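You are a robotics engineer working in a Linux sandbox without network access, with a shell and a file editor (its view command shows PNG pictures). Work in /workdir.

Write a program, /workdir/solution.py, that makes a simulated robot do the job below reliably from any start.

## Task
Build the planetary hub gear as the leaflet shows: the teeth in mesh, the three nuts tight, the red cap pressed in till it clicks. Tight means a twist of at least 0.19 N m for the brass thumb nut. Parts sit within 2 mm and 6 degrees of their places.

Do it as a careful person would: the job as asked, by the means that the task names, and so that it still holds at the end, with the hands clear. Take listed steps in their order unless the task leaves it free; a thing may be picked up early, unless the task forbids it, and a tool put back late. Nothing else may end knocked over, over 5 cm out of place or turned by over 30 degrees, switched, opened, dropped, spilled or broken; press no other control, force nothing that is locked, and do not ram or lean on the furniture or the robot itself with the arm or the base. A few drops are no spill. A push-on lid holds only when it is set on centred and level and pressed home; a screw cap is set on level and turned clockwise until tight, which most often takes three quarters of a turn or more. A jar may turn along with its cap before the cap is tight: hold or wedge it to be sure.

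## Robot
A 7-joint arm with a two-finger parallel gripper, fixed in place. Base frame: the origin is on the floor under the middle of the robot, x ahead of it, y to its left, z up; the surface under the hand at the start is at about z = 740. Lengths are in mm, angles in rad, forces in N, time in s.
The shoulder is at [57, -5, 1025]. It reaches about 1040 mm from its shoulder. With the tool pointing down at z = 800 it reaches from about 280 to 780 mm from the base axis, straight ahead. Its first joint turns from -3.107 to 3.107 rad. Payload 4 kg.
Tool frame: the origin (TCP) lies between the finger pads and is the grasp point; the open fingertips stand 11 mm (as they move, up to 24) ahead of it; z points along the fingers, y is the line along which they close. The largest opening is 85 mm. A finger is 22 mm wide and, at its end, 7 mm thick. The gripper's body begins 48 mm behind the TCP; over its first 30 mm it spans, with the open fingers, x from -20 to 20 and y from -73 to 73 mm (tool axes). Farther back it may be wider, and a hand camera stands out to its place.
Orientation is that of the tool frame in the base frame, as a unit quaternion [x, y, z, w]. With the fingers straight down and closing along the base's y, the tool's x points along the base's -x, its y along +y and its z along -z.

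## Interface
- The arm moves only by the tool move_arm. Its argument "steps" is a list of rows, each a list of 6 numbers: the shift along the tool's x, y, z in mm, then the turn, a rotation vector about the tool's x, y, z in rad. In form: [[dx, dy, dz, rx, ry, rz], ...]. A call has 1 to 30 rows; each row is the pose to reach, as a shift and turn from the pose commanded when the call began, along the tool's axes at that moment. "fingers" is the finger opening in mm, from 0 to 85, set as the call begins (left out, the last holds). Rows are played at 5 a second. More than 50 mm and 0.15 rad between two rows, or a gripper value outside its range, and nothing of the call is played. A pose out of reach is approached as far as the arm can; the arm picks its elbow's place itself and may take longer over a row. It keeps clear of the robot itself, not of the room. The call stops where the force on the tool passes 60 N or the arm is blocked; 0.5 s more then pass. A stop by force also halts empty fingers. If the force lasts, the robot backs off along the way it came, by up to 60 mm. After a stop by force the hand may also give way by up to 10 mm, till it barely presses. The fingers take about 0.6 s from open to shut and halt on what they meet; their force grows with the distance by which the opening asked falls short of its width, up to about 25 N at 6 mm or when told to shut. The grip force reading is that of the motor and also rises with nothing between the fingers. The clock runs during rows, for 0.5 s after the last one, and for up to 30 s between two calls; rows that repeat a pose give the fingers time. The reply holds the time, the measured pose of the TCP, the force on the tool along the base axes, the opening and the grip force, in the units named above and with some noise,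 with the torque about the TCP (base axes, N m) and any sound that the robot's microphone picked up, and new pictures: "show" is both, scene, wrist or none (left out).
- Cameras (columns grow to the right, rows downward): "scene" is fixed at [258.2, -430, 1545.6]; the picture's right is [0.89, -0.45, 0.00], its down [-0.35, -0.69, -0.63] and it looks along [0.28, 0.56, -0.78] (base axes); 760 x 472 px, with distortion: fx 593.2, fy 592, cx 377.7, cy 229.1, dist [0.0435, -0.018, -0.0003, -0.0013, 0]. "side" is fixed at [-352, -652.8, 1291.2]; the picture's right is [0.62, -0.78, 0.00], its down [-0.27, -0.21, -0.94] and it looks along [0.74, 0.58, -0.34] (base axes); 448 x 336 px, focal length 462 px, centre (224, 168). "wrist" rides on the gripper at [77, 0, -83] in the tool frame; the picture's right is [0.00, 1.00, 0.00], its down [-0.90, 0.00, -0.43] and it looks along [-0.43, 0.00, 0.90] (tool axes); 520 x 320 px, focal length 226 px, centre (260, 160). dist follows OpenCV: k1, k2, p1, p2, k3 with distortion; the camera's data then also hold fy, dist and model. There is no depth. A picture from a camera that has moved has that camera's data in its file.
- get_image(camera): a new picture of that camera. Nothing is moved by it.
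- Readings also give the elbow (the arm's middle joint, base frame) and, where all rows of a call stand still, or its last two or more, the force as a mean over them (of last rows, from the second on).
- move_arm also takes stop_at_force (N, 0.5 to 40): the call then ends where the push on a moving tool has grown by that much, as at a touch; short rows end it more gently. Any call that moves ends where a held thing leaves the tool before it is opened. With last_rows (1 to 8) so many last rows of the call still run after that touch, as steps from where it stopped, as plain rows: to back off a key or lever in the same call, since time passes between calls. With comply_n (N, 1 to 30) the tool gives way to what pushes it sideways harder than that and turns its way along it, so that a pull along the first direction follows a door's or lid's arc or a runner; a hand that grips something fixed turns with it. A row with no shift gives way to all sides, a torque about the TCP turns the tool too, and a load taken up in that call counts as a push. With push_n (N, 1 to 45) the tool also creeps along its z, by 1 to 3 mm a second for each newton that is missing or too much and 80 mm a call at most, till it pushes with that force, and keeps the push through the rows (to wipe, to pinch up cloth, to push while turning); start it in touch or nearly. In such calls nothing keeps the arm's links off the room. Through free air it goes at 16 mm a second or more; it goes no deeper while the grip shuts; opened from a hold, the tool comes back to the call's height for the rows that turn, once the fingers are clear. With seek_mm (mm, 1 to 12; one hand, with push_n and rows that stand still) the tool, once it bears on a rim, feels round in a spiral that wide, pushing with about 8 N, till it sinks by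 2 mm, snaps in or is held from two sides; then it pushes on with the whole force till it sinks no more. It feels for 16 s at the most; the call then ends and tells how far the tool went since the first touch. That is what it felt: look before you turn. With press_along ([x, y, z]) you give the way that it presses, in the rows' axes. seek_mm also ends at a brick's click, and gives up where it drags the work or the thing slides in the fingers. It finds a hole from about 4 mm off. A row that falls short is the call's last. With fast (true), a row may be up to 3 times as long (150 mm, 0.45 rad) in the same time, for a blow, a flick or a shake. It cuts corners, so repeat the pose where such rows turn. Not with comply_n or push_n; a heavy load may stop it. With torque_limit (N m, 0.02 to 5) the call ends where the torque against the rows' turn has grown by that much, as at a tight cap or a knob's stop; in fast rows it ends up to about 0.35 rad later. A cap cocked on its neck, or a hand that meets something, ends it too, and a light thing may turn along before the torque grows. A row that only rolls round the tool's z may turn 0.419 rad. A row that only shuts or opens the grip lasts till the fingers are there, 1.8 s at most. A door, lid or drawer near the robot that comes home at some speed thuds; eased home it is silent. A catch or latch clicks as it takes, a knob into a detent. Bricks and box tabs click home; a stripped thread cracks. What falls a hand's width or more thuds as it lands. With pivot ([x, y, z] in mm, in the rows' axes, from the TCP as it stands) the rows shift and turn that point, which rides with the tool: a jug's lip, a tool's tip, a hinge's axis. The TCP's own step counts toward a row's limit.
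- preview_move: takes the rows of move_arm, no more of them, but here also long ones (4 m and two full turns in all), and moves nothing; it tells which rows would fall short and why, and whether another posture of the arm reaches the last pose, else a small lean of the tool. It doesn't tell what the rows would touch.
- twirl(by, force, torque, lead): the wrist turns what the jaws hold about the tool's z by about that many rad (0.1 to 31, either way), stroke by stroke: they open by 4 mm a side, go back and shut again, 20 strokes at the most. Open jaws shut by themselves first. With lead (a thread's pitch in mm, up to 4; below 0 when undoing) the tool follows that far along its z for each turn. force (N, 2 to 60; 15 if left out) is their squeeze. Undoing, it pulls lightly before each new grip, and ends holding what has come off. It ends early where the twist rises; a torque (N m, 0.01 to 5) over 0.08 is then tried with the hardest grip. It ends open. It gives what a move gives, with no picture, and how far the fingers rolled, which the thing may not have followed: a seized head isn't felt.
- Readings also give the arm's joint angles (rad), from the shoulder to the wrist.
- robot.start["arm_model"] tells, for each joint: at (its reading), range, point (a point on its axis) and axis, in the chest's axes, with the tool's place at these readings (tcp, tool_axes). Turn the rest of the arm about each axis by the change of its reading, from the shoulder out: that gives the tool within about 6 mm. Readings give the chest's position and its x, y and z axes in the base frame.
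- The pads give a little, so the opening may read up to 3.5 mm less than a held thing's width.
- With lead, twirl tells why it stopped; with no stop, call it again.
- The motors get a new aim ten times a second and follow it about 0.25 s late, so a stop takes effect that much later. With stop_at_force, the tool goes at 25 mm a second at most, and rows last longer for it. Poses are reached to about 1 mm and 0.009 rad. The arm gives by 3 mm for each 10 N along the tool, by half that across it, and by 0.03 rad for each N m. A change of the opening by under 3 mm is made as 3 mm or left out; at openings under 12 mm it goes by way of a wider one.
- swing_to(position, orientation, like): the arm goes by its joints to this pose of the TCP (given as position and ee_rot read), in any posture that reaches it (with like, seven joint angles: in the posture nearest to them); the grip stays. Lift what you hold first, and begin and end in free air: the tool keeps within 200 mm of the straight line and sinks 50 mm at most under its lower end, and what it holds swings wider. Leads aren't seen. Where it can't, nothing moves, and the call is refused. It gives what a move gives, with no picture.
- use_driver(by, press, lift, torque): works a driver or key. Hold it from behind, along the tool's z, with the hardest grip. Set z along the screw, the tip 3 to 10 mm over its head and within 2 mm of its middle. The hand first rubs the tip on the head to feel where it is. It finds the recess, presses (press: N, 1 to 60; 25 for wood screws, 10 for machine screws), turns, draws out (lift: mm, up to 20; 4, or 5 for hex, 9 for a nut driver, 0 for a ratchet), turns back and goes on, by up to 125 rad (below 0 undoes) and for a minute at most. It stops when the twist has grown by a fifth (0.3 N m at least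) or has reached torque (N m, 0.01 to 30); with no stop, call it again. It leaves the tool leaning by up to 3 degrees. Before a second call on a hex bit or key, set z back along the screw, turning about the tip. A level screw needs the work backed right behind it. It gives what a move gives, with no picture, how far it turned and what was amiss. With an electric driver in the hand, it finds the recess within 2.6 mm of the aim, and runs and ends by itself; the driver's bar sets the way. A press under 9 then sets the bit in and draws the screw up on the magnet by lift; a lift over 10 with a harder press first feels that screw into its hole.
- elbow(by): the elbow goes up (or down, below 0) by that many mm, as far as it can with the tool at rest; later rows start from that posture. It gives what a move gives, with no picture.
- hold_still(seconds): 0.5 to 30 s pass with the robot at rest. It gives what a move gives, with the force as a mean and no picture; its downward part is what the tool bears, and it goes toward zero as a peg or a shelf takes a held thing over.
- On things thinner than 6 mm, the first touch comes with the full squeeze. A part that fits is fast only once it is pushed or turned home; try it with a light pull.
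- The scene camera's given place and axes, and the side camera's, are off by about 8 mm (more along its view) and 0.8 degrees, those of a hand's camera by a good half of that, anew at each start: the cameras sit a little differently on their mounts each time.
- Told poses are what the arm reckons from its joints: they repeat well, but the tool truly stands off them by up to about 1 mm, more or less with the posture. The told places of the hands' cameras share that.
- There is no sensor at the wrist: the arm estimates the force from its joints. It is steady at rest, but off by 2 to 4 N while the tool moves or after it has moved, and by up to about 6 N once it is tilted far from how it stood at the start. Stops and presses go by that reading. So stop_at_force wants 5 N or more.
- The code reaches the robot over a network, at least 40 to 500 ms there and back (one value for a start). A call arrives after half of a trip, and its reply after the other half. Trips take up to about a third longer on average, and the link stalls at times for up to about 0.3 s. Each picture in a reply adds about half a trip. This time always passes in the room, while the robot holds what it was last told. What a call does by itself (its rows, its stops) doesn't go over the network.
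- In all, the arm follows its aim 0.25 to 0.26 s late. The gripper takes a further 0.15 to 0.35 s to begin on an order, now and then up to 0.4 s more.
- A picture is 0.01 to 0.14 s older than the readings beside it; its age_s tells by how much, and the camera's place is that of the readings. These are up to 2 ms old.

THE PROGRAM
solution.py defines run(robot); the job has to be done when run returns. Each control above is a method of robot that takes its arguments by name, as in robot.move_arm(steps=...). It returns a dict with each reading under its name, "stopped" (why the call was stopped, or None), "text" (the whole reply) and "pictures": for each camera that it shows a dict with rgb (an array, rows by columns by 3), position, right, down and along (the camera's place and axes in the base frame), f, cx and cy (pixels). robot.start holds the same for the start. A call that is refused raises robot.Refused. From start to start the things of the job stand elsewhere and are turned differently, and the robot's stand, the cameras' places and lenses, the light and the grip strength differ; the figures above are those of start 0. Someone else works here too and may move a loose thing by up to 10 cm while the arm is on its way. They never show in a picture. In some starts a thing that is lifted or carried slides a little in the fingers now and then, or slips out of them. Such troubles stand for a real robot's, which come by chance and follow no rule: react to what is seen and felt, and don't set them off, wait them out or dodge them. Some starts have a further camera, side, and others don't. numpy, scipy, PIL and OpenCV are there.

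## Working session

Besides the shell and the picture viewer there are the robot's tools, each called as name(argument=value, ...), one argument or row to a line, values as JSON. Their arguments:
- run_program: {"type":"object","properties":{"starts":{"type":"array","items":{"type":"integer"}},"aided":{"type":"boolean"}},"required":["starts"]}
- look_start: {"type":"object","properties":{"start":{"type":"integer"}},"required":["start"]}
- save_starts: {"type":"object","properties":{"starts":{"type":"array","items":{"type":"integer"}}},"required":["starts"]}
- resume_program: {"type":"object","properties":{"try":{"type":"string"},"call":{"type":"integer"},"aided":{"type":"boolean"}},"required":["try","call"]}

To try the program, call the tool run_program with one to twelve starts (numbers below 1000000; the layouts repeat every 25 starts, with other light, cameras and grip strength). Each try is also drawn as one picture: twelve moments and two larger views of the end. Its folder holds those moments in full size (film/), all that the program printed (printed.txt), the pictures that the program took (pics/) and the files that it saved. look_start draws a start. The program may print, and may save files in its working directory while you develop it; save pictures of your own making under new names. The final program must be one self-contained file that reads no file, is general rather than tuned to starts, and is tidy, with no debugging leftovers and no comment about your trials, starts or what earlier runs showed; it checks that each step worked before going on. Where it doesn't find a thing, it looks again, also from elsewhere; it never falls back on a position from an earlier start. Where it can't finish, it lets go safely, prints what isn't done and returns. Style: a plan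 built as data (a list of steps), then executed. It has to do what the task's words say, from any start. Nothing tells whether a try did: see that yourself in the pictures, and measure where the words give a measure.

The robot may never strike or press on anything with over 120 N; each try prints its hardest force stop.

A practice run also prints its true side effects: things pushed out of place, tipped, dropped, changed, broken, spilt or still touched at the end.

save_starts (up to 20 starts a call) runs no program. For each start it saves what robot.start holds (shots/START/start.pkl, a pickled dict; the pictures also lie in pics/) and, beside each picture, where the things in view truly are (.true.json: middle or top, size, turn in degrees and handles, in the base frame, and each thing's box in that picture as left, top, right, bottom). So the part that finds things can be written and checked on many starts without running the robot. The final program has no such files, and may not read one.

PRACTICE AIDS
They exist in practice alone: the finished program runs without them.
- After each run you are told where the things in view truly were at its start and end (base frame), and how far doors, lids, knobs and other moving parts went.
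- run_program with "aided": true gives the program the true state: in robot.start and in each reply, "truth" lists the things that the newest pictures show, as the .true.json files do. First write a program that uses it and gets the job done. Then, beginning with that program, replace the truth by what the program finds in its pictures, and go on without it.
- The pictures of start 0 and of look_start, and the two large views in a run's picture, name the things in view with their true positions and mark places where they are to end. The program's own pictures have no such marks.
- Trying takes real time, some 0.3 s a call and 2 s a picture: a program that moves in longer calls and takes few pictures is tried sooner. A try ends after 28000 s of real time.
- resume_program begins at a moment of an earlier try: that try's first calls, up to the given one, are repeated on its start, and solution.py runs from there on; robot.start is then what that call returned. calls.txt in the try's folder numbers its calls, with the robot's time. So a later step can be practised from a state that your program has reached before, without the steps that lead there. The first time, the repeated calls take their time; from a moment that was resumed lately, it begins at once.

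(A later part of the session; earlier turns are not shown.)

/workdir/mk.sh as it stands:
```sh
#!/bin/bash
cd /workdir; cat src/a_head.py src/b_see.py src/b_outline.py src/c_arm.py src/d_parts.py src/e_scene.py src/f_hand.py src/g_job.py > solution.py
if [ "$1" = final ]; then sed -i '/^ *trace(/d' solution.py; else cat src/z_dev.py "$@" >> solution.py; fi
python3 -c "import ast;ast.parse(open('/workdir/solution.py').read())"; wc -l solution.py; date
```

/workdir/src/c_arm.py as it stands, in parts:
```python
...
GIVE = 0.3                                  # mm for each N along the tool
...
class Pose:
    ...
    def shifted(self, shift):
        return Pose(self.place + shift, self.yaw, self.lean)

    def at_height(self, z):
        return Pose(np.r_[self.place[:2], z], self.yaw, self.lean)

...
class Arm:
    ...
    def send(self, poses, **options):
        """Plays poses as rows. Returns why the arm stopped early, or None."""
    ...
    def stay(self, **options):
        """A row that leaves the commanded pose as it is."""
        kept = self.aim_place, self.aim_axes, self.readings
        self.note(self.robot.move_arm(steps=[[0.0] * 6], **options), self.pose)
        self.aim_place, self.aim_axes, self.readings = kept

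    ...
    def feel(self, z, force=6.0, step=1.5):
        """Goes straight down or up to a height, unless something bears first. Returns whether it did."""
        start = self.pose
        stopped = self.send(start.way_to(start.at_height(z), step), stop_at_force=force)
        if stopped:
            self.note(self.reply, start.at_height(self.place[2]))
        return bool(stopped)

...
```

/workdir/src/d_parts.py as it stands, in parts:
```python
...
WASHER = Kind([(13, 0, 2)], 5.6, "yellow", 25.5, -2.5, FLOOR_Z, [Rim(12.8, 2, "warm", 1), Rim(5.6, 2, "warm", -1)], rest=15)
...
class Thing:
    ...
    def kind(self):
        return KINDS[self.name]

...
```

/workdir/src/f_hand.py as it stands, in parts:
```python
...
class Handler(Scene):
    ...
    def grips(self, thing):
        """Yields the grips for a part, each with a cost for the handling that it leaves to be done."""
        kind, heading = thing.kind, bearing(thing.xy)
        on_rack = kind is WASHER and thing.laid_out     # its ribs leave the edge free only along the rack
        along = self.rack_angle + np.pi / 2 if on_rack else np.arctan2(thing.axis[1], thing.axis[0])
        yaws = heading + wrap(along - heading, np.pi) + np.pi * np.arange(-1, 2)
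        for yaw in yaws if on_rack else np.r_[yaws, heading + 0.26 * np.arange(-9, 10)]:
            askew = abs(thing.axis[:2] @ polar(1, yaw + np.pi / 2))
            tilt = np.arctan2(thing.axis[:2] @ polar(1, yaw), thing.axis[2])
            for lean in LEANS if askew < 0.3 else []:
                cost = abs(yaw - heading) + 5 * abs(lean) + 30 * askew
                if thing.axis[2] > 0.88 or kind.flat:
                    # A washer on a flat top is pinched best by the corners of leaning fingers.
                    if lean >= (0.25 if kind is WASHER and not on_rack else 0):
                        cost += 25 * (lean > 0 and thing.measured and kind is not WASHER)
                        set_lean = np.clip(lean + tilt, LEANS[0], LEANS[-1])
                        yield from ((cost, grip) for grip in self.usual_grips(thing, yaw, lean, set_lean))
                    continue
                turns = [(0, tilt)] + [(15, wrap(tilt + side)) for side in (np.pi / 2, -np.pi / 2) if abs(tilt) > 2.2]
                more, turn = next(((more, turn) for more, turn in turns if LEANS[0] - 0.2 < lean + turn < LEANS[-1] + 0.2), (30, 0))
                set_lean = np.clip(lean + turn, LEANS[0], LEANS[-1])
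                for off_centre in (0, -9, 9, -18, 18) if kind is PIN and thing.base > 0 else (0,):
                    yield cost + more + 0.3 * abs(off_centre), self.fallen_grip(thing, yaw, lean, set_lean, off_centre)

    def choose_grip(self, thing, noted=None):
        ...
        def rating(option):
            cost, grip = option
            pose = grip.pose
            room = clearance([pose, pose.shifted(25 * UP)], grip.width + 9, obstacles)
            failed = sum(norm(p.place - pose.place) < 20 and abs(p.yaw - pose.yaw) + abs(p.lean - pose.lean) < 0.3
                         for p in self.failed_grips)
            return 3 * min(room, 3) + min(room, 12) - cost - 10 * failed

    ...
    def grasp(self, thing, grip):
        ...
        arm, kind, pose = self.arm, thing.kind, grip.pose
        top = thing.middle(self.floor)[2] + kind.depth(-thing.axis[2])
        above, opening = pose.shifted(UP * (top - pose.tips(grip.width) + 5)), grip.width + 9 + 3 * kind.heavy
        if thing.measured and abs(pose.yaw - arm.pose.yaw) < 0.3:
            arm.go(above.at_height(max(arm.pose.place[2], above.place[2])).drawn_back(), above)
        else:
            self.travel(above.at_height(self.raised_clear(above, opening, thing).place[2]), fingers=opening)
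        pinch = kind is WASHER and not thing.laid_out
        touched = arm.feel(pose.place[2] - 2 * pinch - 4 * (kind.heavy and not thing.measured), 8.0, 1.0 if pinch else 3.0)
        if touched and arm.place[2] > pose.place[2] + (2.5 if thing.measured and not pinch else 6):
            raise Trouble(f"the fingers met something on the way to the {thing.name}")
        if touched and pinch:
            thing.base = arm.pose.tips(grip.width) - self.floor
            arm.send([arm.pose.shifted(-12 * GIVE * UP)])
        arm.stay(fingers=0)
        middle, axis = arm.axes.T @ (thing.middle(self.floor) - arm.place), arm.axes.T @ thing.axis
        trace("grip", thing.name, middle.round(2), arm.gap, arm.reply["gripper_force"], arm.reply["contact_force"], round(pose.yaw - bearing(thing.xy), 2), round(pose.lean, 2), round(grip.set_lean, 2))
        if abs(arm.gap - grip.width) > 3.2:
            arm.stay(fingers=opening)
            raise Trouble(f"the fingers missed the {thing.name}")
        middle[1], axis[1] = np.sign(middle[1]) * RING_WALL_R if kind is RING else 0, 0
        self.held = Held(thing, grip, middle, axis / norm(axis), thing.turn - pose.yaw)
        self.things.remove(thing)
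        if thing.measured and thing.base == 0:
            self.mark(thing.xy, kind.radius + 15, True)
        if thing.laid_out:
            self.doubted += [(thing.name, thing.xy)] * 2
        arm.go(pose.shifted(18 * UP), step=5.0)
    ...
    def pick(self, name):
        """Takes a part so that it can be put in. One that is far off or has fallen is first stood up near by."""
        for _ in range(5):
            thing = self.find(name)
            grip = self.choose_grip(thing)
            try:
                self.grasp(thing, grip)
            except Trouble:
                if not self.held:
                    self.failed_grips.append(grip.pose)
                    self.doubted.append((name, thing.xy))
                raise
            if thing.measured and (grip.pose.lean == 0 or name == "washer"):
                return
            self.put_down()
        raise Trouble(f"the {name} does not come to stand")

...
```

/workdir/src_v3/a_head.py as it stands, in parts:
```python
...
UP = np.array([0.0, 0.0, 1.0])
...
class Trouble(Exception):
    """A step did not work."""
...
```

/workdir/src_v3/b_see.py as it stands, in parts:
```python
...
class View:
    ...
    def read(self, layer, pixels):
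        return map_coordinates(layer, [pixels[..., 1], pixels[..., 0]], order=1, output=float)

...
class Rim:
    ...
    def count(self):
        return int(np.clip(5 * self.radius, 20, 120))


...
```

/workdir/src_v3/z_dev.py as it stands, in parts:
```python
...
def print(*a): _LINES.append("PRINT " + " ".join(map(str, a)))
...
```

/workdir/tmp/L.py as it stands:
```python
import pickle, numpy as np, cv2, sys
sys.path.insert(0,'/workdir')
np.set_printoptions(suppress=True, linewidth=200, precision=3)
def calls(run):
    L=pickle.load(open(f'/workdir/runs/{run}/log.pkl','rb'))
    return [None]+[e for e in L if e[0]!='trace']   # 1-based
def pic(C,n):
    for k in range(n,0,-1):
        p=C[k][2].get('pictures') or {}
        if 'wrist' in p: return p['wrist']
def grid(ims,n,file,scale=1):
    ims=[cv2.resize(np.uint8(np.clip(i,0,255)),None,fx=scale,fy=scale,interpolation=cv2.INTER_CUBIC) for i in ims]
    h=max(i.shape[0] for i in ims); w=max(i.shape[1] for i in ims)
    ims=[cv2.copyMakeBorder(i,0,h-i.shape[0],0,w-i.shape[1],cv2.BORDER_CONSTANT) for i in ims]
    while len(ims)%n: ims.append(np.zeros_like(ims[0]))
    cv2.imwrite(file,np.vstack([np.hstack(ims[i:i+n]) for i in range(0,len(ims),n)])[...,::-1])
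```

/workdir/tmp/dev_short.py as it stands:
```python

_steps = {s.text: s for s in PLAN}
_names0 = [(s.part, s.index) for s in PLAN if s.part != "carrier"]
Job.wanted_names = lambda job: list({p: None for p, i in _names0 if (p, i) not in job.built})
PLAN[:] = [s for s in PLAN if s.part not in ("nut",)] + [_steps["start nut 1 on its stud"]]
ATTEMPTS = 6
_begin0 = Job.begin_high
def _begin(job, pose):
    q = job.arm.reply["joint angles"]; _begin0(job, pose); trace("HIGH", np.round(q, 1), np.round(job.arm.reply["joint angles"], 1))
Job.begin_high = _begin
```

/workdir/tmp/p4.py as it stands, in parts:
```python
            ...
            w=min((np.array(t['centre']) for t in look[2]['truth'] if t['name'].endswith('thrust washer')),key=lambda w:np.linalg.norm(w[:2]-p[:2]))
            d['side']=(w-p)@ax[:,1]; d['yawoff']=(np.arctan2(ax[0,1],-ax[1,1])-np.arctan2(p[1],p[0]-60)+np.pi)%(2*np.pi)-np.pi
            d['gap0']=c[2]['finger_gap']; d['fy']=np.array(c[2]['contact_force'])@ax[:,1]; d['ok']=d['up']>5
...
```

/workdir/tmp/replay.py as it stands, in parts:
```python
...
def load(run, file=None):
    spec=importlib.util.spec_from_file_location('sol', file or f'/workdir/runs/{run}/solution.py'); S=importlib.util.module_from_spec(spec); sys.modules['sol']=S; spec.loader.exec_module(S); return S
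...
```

```bash
cd /workdir && cat > tmp/p5.py <<'E'
from L import *
rows=pickle.load(open('tmp/pinch.pkl','rb'))
def mode(d): return 'ok' if d['ok'] else 'climb' if d['g1']<22 else 'lift' if d['g2']<23 or d['run'][2]=='8' else 'carry'
import collections
for name,sel in (('off',lambda d:abs(d['yawoff'])>.6),('straight',lambda d:abs(d['yawoff'])<.4)):
  for close in (0,21.5,24):
    for lo,hi in ((0,8),(8,18),(18,40)):
        v=[d for d in rows if d['lean']>=.3 and sel(d) and d['close']==close and lo<=d['press']<hi and d['run'][2]=='9']
        print(name,close,lo,dict(collections.Counter(map(mode,v))),'dz',np.round(sorted(d['z1']-d['z0'] for d in v),1)[::2])
for d in [d for d in rows if abs(d['yawoff'])>.9][::6]: print(d['run'][9:],*[f"{k}={d[k]:.1f}" for k in 'lean opening close press e side fy z0 z1 f0 f1 g1 gf g2 moved'.split()])
E
python3 tmp/p5.py
```

```text
off 0 0 {'climb': 12, 'ok': 1, 'lift': 1} dz [0.3 1.4 1.9 2.2 2.3 2.4 2.4]
off 0 8 {'climb': 10, 'carry': 1} dz [-0.1  0.5  1.5  1.8  2.   2.3]
off 0 18 {'lift': 10, 'climb': 5} dz [0.1 0.3 0.4 0.5 0.6 0.8 1.6 2.5]
off 21.5 0 {'climb': 6, 'ok': 1, 'lift': 1} dz [0.2 1.7 1.9 2.2]
off 21.5 8 {'lift': 7, 'carry': 2, 'climb': 2} dz [0.1 0.3 0.7 0.8 1.4 2.2]
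off 21.5 18 {'lift': 12, 'carry': 2} dz [0.2 0.3 0.3 0.3 0.4 0.5 0.6]
off 24 0 {'climb': 15} dz [0.7 1.5 1.8 1.9 2.  2.2 2.2 2.2]
off 24 8 {'climb': 18} dz [1.4 1.8 1.8 1.9 2.1 2.1 2.1 2.3 2.4]
off 24 18 {'climb': 11, 'lift': 11, 'ok': 2} dz [0.  0.2 0.3 0.4 0.5 0.5 0.8 1.6 1.8 2.1 2.1 2.2]
straight 0 0 {'climb': 10, 'ok': 15, 'lift': 1, 'carry': 1} dz [0.2 0.3 0.3 0.4 0.4 0.4 0.5 0.6 0.8 1.2 1.6 2.  2.1 2.5]
straight 0 8 {'climb': 16, 'ok': 8} dz [0.1 0.3 0.4 0.5 0.5 0.7 1.5 1.8 1.9 2.  2.2 2.6]
straight 0 18 {'lift': 5, 'ok': 5, 'climb': 9} dz [0.1 0.3 0.4 0.4 0.5 0.6 0.7 1.8 2.3 3.5]
straight 21.5 0 {'ok': 3, 'climb': 12, 'lift': 4} dz [0.1 0.3 0.4 0.7 1.8 2.1 2.1 2.2 2.4 2.5]
straight 21.5 8 {'lift': 7, 'ok': 11, 'climb': 9, 'carry': 2} dz [0.  0.1 0.2 0.2 0.3 0.4 0.5 1.  1.4 1.8 1.8 1.9 2.  2.2 2.5]
straight 21.5 18 {'lift': 7, 'ok': 7, 'carry': 5, 'climb': 3} dz [-0.1  0.   0.1  0.2  0.4  0.4  0.5  0.5  0.6  0.8  2. ]
straight 24 0 {'climb': 13, 'ok': 3, 'lift': 1, 'carry': 1} dz [0.3 0.4 0.5 1.5 1.7 2.  2.  2.3 2.5]
straight 24 8 {'ok': 11, 'climb': 15} dz [0.  0.2 0.4 0.5 0.6 0.9 1.  1.4 1.7 2.  2.1 2.3 2.4]
straight 24 18 {'ok': 16, 'lift': 7, 'climb': 11} dz [0.  0.1 0.2 0.3 0.3 0.3 0.3 0.4 0.5 0.5 0.5 0.6 1.9 2.1 2.2 2.2 2.4]
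12 lean=0.5 opening=28.5 close=0.0 press=6.0 e=-0.9 side=-0.5 fy=-1.9 z0=0.2 z1=2.4 f0=6.2 f1=0.1 g1=0.0 gf=19.9 g2=0.0 moved=1.0
12 lean=0.6 opening=32.0 close=24.0 press=16.0 e=-1.6 side=-0.6 fy=-0.1 z0=0.3 z1=2.2 f0=13.6 f1=5.8 g1=0.0 gf=14.5 g2=0.0 moved=2.0
12 lean=0.5 opening=32.0 close=24.0 press=16.0 e=-1.5 side=-0.6 fy=-1.6 z0=0.3 z1=2.0 f0=14.1 f1=14.5 g1=1.2 gf=2.3 g2=0.0 moved=0.0
12 lean=0.5 opening=32.0 close=24.0 press=16.0 e=-2.7 side=-0.1 fy=-1.6 z0=0.4 z1=2.7 f0=14.3 f1=16.4 g1=4.4 gf=3.1 g2=0.0 moved=1.1
15 lean=0.6 opening=28.5 close=24.0 press=6.0 e=-0.8 side=-0.1 fy=0.8 z0=0.6 z1=2.6 f0=4.8 f1=1.5 g1=0.0 gf=27.4 g2=0.0 moved=1.7
15 lean=0.5 opening=32.0 close=21.5 press=16.0 e=-1.4 side=0.1 fy=-2.3 z0=0.7 z1=1.5 f0=10.9 f1=12.7 g1=24.3 gf=18.0 g2=25.6 moved=2.2
3 lean=0.5 opening=28.5 close=21.5 press=16.0 e=-3.7 side=1.0 fy=-0.4 z0=0.6 z1=2.3 f0=12.0 f1=3.4 g1=21.1 gf=0.1 g2=21.1 moved=0.9
3 lean=0.6 opening=32.0 close=0.0 press=16.0 e=-1.9 side=0.2 fy=-0.3 z0=0.7 z1=1.0 f0=11.3 f1=12.7 g1=0.0 gf=35.1 g2=0.0 moved=1.0
3 lean=0.6 opening=28.5 close=0.0 press=6.0 e=-1.2 side=0.2 fy=1.5 z0=0.6 z1=0.9 f0=5.5 f1=4.9 g1=24.8 gf=45.2 g2=0.0 moved=2.0
3 lean=0.5 opening=32.0 close=24.0 press=30.0 e=-1.2 side=-0.1 fy=-1.4 z0=0.6 z1=2.4 f0=21.8 f1=5.5 g1=0.0 gf=33.6 g2=0.0 moved=2.0
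4 lean=0.6 opening=32.0 close=0.0 press=30.0 e=-1.2 side=-1.3 fy=-2.5 z0=0.0 z1=0.4 f0=24.3 f1=25.4 g1=24.4 gf=25.2 g2=0.0 moved=1.2
4 lean=0.5 opening=32.0 close=0.0 press=6.0 e=-3.9 side=-0.6 fy=-2.2 z0=0.3 z1=2.5 f0=5.1 f1=3.2 g1=0.0 gf=24.1 g2=0.0 moved=0.2
8 lean=0.6 opening=32.0 close=0.0 press=6.0 e=-2.2 side=0.1 fy=0.1 z0=1.3 z1=3.6 f0=4.7 f1=3.7 g1=0.0 gf=30.5 g2=0.0 moved=1.3
8 lean=0.5 opening=32.0 close=24.0 press=6.0 e=-1.3 side=-0.4 fy=0.5 z0=1.5 z1=2.2 f0=5.2 f1=7.3 g1=0.0 gf=27.9 g2=0.0 moved=1.3
8 lean=0.5 opening=32.0 close=24.0 press=16.0 e=-2.1 side=-0.2 fy=-1.8 z0=1.3 z1=3.4 f0=14.0 f1=2.3 g1=0.0 gf=31.1 g2=0.0 moved=0.7
8 lean=0.5 opening=32.0 close=24.0 press=30.0 e=-1.3 side=-0.1 fy=-1.3 z0=1.5 z1=3.3 f0=22.9 f1=8.0 g1=0.0 gf=28.2 g2=0.0 moved=1.9
```

```bash
cd /workdir && cat > tmp/p5.py <<'E'
from L import *
rows=[d for d in pickle.load(open('tmp/pinch.pkl','rb')) if abs(d['yawoff'])<.4]
def tab(key,bins,sel):
    v=[d for d in rows if sel(d)]; x=np.array([key(d) for d in v]); ok=np.array([d['ok'] for d in v]); cap=np.array([d['g1']>24.3 and d['z1']-d['z0']<1.2 for d in v])
    print('  '.join(f"[{a},{b}) {ok[(x>=a)&(x<b)].sum()}/{cap[(x>=a)&(x<b)].sum()}/{((x>=a)&(x<b)).sum()}" for a,b in zip(bins,bins[1:])))
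for lean in (.15,.3,.45,.6,.75):
    print(lean,end=' '); tab(lambda d:d['e'],[-9,-3,-2,-1,0,1,2,6],lambda d:d['lean']==lean)
for lean in (.3,.45,.6,.75):
    print(lean,'moved',end=' '); tab(lambda d:abs(d['side']),[0,.3,.6,1,9],lambda d:d['lean']==lean)
print('yawoff',end=' '); tab(lambda d:d['yawoff'],[-.4,-.2,-.1,0,.1,.2,.4],lambda d:d['lean']>=.3)
print('fy',end=' '); tab(lambda d:d['fy'],[-9,-2,-1,0,1,2,9],lambda d:d['lean']>=.3)
print('off',end=' '); tab(lambda d:d['off'],[-9,0,.5,1,1.5,2,3,9],lambda d:d['lean']>=.3)
for c in (0,21.5,24):
  print('close',c,'f0',end=' '); tab(lambda d:d['f0'],[-9,2,4,7,10,14,30],lambda d:d['lean']>=.3 and d['close']==c)
print('gap0',end=' '); tab(lambda d:d['gap0'],[20,28,29.5,31.5,33,40],lambda d:d['lean']>=.3)
E
python3 tmp/p5.py; ls runs/019_start0/pics | head -3
```

```text
0.15 [-9,-3) 2/15/28  [-3,-2) 5/10/20  [-2,-1) 0/1/2  [-1,0) 0/1/2  [0,1) 0/0/0  [1,2) 0/0/0  [2,6) 0/0/0
0.3 [-9,-3) 4/10/19  [-3,-2) 8/12/20  [-2,-1) 13/15/27  [-1,0) 10/16/36  [0,1) 6/10/18  [1,2) 1/2/11  [2,6) 2/1/9
0.45 [-9,-3) 0/1/3  [-3,-2) 6/15/20  [-2,-1) 18/25/41  [-1,0) 15/19/34  [0,1) 11/13/22  [1,2) 3/3/10  [2,6) 1/0/2
0.6 [-9,-3) 1/0/1  [-3,-2) 1/2/6  [-2,-1) 6/6/16  [-1,0) 5/10/19  [0,1) 4/4/10  [1,2) 0/0/5  [2,6) 0/1/2
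0.75 [-9,-3) 0/0/0  [-3,-2) 0/0/0  [-2,-1) 0/0/0  [-1,0) 3/8/12  [0,1) 5/11/11  [1,2) 2/3/6  [2,6) 0/0/0
0.3 moved [0,0.3) 20/27/52  [0.3,0.6) 13/20/50  [0.6,1) 6/13/24  [1,9) 5/6/14
0.45 moved [0,0.3) 21/30/56  [0.3,0.6) 18/27/43  [0.6,1) 11/14/23  [1,9) 4/5/10
0.6 moved [0,0.3) 6/10/24  [0.3,0.6) 2/5/20  [0.6,1) 5/5/8  [1,9) 4/3/7
0.75 moved [0,0.3) 2/6/6  [0.3,0.6) 3/6/10  [0.6,1) 4/6/9  [1,9) 1/4/4
yawoff [-0.4,-0.2) 27/38/62  [-0.2,-0.1) 18/29/68  [-0.1,0) 11/17/49  [0,0.1) 15/27/47  [0.1,0.2) 19/34/69  [0.2,0.4) 35/42/65
fy [-9,-2) 10/14/32  [-2,-1) 18/24/61  [-1,0) 31/47/91  [0,1) 35/53/98  [1,2) 28/43/67  [2,9) 3/6/11
off [-9,0) 6/14/22  [0,0.5) 30/44/58  [0.5,1) 34/50/76  [1,1.5) 24/40/75  [1.5,2) 22/29/61  [2,3) 8/10/53  [3,9) 1/0/15
close 0 f0 [-9,2) 5/5/12  [2,4) 8/9/22  [4,7) 12/9/28  [7,10) 9/7/24  [10,14) 10/18/29  [14,30) 9/11/20
close 21.5 f0 [-9,2) 1/2/2  [2,4) 1/2/10  [4,7) 2/2/9  [7,10) 7/10/20  [10,14) 3/5/9  [14,30) 7/14/20
close 24 f0 [-9,2) 2/3/5  [2,4) 1/16/22  [4,7) 6/12/27  [7,10) 15/19/36  [10,14) 8/15/25  [14,30) 19/28/40
gap0 [20,28) 1/2/2  [28,29.5) 34/40/95  [29.5,31.5) 42/86/139  [31.5,33) 44/55/120  [33,40) 4/4/4
000_scene.json
000_scene.png
000_side.json
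```

```bash
cd /workdir && sed -i "s/            d\['side'\]=/            tt=min((t for t in look[2]['truth'] if t['name'].endswith('thrust washer')),key=lambda t:np.linalg.norm(np.array(t['centre'][:2])-p[:2])); d['rel']=np.degrees(np.arctan2(ax[0,1],-ax[1,1]))-tt['yaw']\n            d['side']=/" tmp/p4.py && python3 tmp/p4.py >/dev/null && cat > tmp/p5.py <<'E'
from L import *
rows=[d for d in pickle.load(open('tmp/pinch.pkl','rb')) if d['lean']>=.15]
rel=np.array([d['rel'] for d in rows]); ok=np.array([d['ok'] for d in rows])*1.0; st=np.array([abs(d['yawoff'])<.4 for d in rows])
print([(n,round(abs(((ok-ok[st].mean())*np.exp(1j*n*np.radians(rel)))[st].sum())/np.sqrt(st.sum())/ok[st].std(),1)) for n in range(1,33)])
for period in (30,22.5,45,36):
  for name,m in (('straight',st),('off',~st)):
    b=np.floor(rel%period/period*8); print(period,name,'  '.join(f"{int(ok[m&(b==k)].sum())}/{(m&(b==k)).sum()}" for k in range(8)))
E
python3 tmp/p5.py
```

```text
[(1, np.float64(0.7)), (2, np.float64(0.3)), (3, np.float64(0.7)), (4, np.float64(1.0)), (5, np.float64(1.5)), (6, np.float64(2.9)), (7, np.float64(4.3)), (8, np.float64(5.0)), (9, np.float64(6.1)), (10, np.float64(6.8)), (11, np.float64(7.7)), (12, np.float64(8.5)), (13, np.float64(7.6)), (14, np.float64(7.3)), (15, np.float64(7.3)), (16, np.float64(5.8)), (17, np.float64(4.8)), (18, np.float64(4.1)), (19, np.float64(2.7)), (20, np.float64(1.4)), (21, np.float64(0.6)), (22, np.float64(1.2)), (23, np.float64(2.0)), (24, np.float64(2.4)), (25, np.float64(2.1)), (26, np.float64(2.9)), (27, np.float64(3.1)), (28, np.float64(2.3)), (29, np.float64(2.3)), (30, np.float64(2.1)), (31, np.float64(1.7)), (32, np.float64(1.8))]
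30 straight 0/49  1/47  26/55  28/49  43/60  28/57  5/50  1/45
30 off 0/39  1/22  3/15  0/0  0/3  0/2  0/6  0/43
22.5 straight 4/48  8/39  17/53  41/67  33/61  14/41  8/53  7/50
22.5 off 1/9  0/2  0/1  0/6  0/23  1/53  1/18  1/18
45 straight 2/57  20/68  23/42  10/39  10/30  38/52  24/60  5/64
45 off 0/6  0/5  0/60  1/23  1/5  0/2  1/16  1/13
36 straight 29/49  36/66  6/42  3/51  1/53  6/49  27/62  24/40
36 off 0/25  0/47  1/18  1/8  2/17  0/1  0/3  0/11
```

```bash
cd /workdir && cat > tmp/p5.py <<'E'
from L import *
rows=[d for d in pickle.load(open('tmp/pinch.pkl','rb')) if 7.5<=d['rel']%30<=22.5]
def tab(key,bins,sel):
    v=[d for d in rows if sel(d)]; x=np.array([key(d) for d in v]); ok=np.array([d['ok'] for d in v]); cap=np.array([d['g1']>24.3 and d['z1']-d['z0']<1.2 for d in v])
    print('  '.join(f"[{a},{b}) {ok[(x>=a)&(x<b)].sum()}/{cap[(x>=a)&(x<b)].sum()}/{((x>=a)&(x<b)).sum()}" for a,b in zip(bins,bins[1:])))
print('lean',end=' '); tab(lambda d:d['lean'],[0,.1,.2,.35,.5,.65,1],lambda d:1)
for lean in (.15,.3,.45,.6,.75):
    print(lean,end=' '); tab(lambda d:d['e'],[-9,-3,-2,-1,0,1,2,6],lambda d:d['lean']==lean)
for r in '89':
 for c in (0,21.5,24):
  print(r,'close',c,'press',end=' '); tab(lambda d:d['press'],[0,8,18,40],lambda d:d['lean']>=.3 and d['close']==c and d['run'][2]==r)
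print('gap0',end=' '); tab(lambda d:d['gap0'],[20,28,29.5,31.5,33,40],lambda d:d['lean']>=.3)
for r in sorted({d['run'][9:] for d in rows}):
    v=[d for d in rows if d['run'][9:]==r and d['lean']>=.3]; print(r,sum(d['ok'] for d in v),len(v),max(d['gf'] for d in v),end=' | ')
E
python3 tmp/p5.py
```

```text
lean [0,0.1) 4/21/39  [0.1,0.2) 7/17/25  [0.2,0.35) 43/57/86  [0.35,0.5) 52/65/84  [0.5,0.65) 16/22/31  [0.65,1) 10/14/15
0.15 [-9,-3) 2/8/13  [-3,-2) 5/8/10  [-2,-1) 0/0/1  [-1,0) 0/1/1  [0,1) 0/0/0  [1,2) 0/0/0  [2,6) 0/0/0
0.3 [-9,-3) 4/10/14  [-3,-2) 9/10/15  [-2,-1) 13/17/22  [-1,0) 10/12/23  [0,1) 5/6/8  [1,2) 1/2/3  [2,6) 1/0/1
0.45 [-9,-3) 0/1/4  [-3,-2) 6/13/16  [-2,-1) 18/22/27  [-1,0) 15/15/20  [0,1) 10/11/12  [1,2) 3/3/5  [2,6) 0/0/0
0.6 [-9,-3) 0/0/1  [-3,-2) 1/2/4  [-2,-1) 6/7/10  [-1,0) 5/9/11  [0,1) 4/4/5  [1,2) 0/0/0  [2,6) 0/0/0
0.75 [-9,-3) 0/0/0  [-3,-2) 0/0/0  [-2,-1) 0/0/0  [-1,0) 3/7/8  [0,1) 5/5/5  [1,2) 2/2/2  [2,6) 0/0/0
8 close 0 press [0,8) 7/7/13  [8,18) 8/8/12  [18,40) 10/11/12
8 close 21.5 press [0,8) 0.0/0.0/0  [8,18) 0.0/0.0/0  [18,40) 0.0/0.0/0
8 close 24 press [0,8) 5/13/15  [8,18) 6/12/13  [18,40) 10/19/20
9 close 0 press [0,8) 14/15/22  [8,18) 8/7/11  [18,40) 5/6/8
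9 close 21.5 press [0,8) 4/6/8  [8,18) 11/14/19  [18,40) 7/12/13
9 close 24 press [0,8) 3/5/14  [8,18) 8/7/15  [18,40) 15/16/21
gap0 [20,28) 1/1/1  [28,29.5) 33/37/55  [29.5,31.5) 42/65/82  [31.5,33) 41/51/73  [33,40) 4/4/5
0 15 21 24.4 | 1 17 28 21.7 | 12 5 9 25.2 | 15 7 12 33.9 | 17 11 16 36.0 | 18 12 17 28.8 | 19 11 22 34.9 | 3 6 18 45.2 | 4 7 15 29.9 | 6 19 32 20.4 | 8 6 9 34.6 | 9 5 17 42.2 | 
```

```bash
cd /workdir && python3 - <<'E'
p='src/f_hand.py'; s=open(p).read()
def rep(a,b):
    global s
    assert s.count(a)==1,(a,s.count(a)); s=s.replace(a,b)
rep("if lean >= (0.25 if kind is WASHER and not on_rack else 0):","if lean >= (0.4 if kind is WASHER and not on_rack else 0):")
rep("abs(p.yaw - pose.yaw) + abs(p.lean - pose.lean) < 0.3","abs(p.yaw - pose.yaw) + abs(p.lean - pose.lean) / 2 < 0.2")
rep('''        touched = arm.feel(pose.place[2] - 2 * pinch - 4 * (kind.heavy and not thing.measured), 8.0, 1.0 if pinch else 3.0)
''','''        deeper = 4 if pinch or (kind.heavy and not thing.measured) else 0
        touched = arm.feel(pose.place[2] - deeper, 8.0, 1.0 if pinch else 3.0)
''')
rep("arm.send([arm.pose.shifted(-12 * GIVE * UP)])","arm.send([arm.pose.shifted(-14 * GIVE * UP)])")
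rep('''            arm.stay(fingers=opening)
            raise Trouble(f"the fingers missed''','''            arm.send([arm.pose.at_height(arm.place[2] + 2)], fingers=opening)
            raise Trouble(f"the fingers missed''')
rep('''                if not self.held:
                    self.failed_grips.append(grip.pose)
                    self.doubted.append((name, thing.xy))
''','''                self.failed_grips.append(grip.pose)
                if not self.held and name != "washer":
                    self.doubted.append((name, thing.xy))
''')
open(p,'w').write(s)
E
cat tmp/slips.py | head -30; grep -n "left the tool" runs/01[0257]_*/trace.txt | grep -v 017 | cut -c1-90 | head -30
```

```text
from L import *
import glob,os
for d in sorted(glob.glob('runs/*/log.pkl')):
    run=d.split('/')[1]
    try: C=calls(run)
    except Exception as e: print(run,'ERR'); continue
    grips=0; held=None; dist=0; out=[]
    for k in range(1,len(C)):
        if len(C[k])<3 or not isinstance(C[k][2],dict): continue
        kw,r=C[k][1],C[k][2]
        if 'position' not in r: continue
        p=np.array(r['position'])
        if held is not None: dist+=np.linalg.norm(p-last)
        last=p
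        if r.get('stopped') and 'left the tool' in r['stopped'] and held is not None:
            out.append((k,k-held[0],round(held[2],1),round(dist),round(r['t']-held[3],1),(p-held[1]).round()))
            held=None
        if kw.get('fingers')==0 and r['finger_gap']>3 and held is None: held=(k,p,r['finger_gap'],r['t']); dist=0; grips+=1
        elif kw.get('fingers',0) and held is not None: held=None
    print(run,grips,out)
runs/010_start1/trace.txt:10:[41] STOPPED stopped in row 4: the held thing left the tool; 
runs/010_start1/trace.txt:11:[41] TROUBLE a move ended early (stopped in row 4: the held t
runs/010_start10/trace.txt:12:[42] STOPPED stopped in row 1: the held thing left the tool;
runs/010_start10/trace.txt:13:[42] TROUBLE a move ended early (stopped in row 1: the held 
runs/010_start13/trace.txt:14:[52] STOPPED stopped in row 6: the held thing left the tool;
runs/010_start13/trace.txt:15:[52] TROUBLE a move ended early (stopped in row 6: the held 
runs/010_start16/trace.txt:161:[302] STOPPED stopped in row 4: the held thing left the too
runs/010_start16/trace.txt:162:[302] TROUBLE a move ended early (stopped in row 4: the hel
runs/010_start18/trace.txt:33:[82] STOPPED stopped in row 7: the held thing left the tool;
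runs/010_start18/trace.txt:34:[82] TROUBLE a move ended early (stopped in row 7: the held 
runs/010_start2/trace.txt:10:[41] STOPPED stopped in row 4: the held thing left the tool; 
runs/010_start2/trace.txt:11:[41] TROUBLE a move ended early (stopped in row 4: the held t
runs/010_start6/trace.txt:10:[41] STOPPED stopped in row 6: the held thing left the tool; 
runs/010_start6/trace.txt:11:[41] TROUBLE a move ended early (stopped in row 6: the held t
runs/010_start7/trace.txt:12:[48] STOPPED stopped in row 5: the held thing left the tool; 
runs/010_start7/trace.txt:13:[48] TROUBLE a move ended early (stopped in row 5: the held t
runs/010_start7/trace.txt:152:[301] STOPPED stopped in row 7: the held thing left the tool
runs/010_start7/trace.txt:153:[301] TROUBLE a move ended early (stopped in row 7: the held
runs/010_start7/trace.txt:169:[341] STOPPED stopped in row 5: the held thing left the tool
runs/010_start7/trace.txt:170:[341] TROUBLE a move ended early (stopped in row 5: the held
runs/010_start7/trace.txt:176:[349] STOPPED stopped in row 5: the held thing left the tool
runs/010_start7/trace.txt:177:[349] TROUBLE a move ended early (stopped in row 5: the held
runs/012_start0/trace.txt:15:[58] STOPPED stopped in row 3: the held thing left the tool; 
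runs/012_start0/trace.txt:25:[85] STOPPED stopped in row 4: the held thing left the tool; 
runs/012_start0/trace.txt:35:[112] STOPPED stopped in row 4: the held thing left the tool;
runs/012_start11/trace.txt:19:[68] STOPPED stopped in row 4: the held thing left the tool;
runs/012_start11/trace.txt:29:[95] STOPPED stopped in row 3: the held thing left the tool;
runs/012_start11/trace.txt:56:[162] STOPPED stopped in row 5: the held thing left the tool
runs/012_start11/trace.txt:57:[162] TROUBLE nut a move ended early (stopped in row 5: the 
runs/012_start12/trace.txt:24:[85] STOPPED stopped in row 3: the held thing left the tool;
```

```bash
cd /workdir && python3 - <<'E'
p='src/f_hand.py'; s=open(p).read()
s=s.replace('if not self.held and name != "washer":','if not self.held:')
open(p,'w').write(s)
E
sed -i 's/^ATTEMPTS = 6/ATTEMPTS = 8/' tmp/dev_short.py; echo '_SEED, _MAXDROPS, _TOSS = 11, 6, 0.2' > tmp/dev_seed.py; ./mk.sh && python3 tmp/mock.py 0 && ./mk.sh tmp/dev_inject.py tmp/dev_short.py tmp/dev_seed.py
```

```text
1810 solution.py
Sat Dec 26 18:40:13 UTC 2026
['[362] STEP press the cap in t 726.7 cpu 2.5'] 0 troubles PRINT The hub gear is built.
0 t 765 calls 383 max stretch 722 cpu 2
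1850 solution.py
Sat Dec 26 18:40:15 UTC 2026
```

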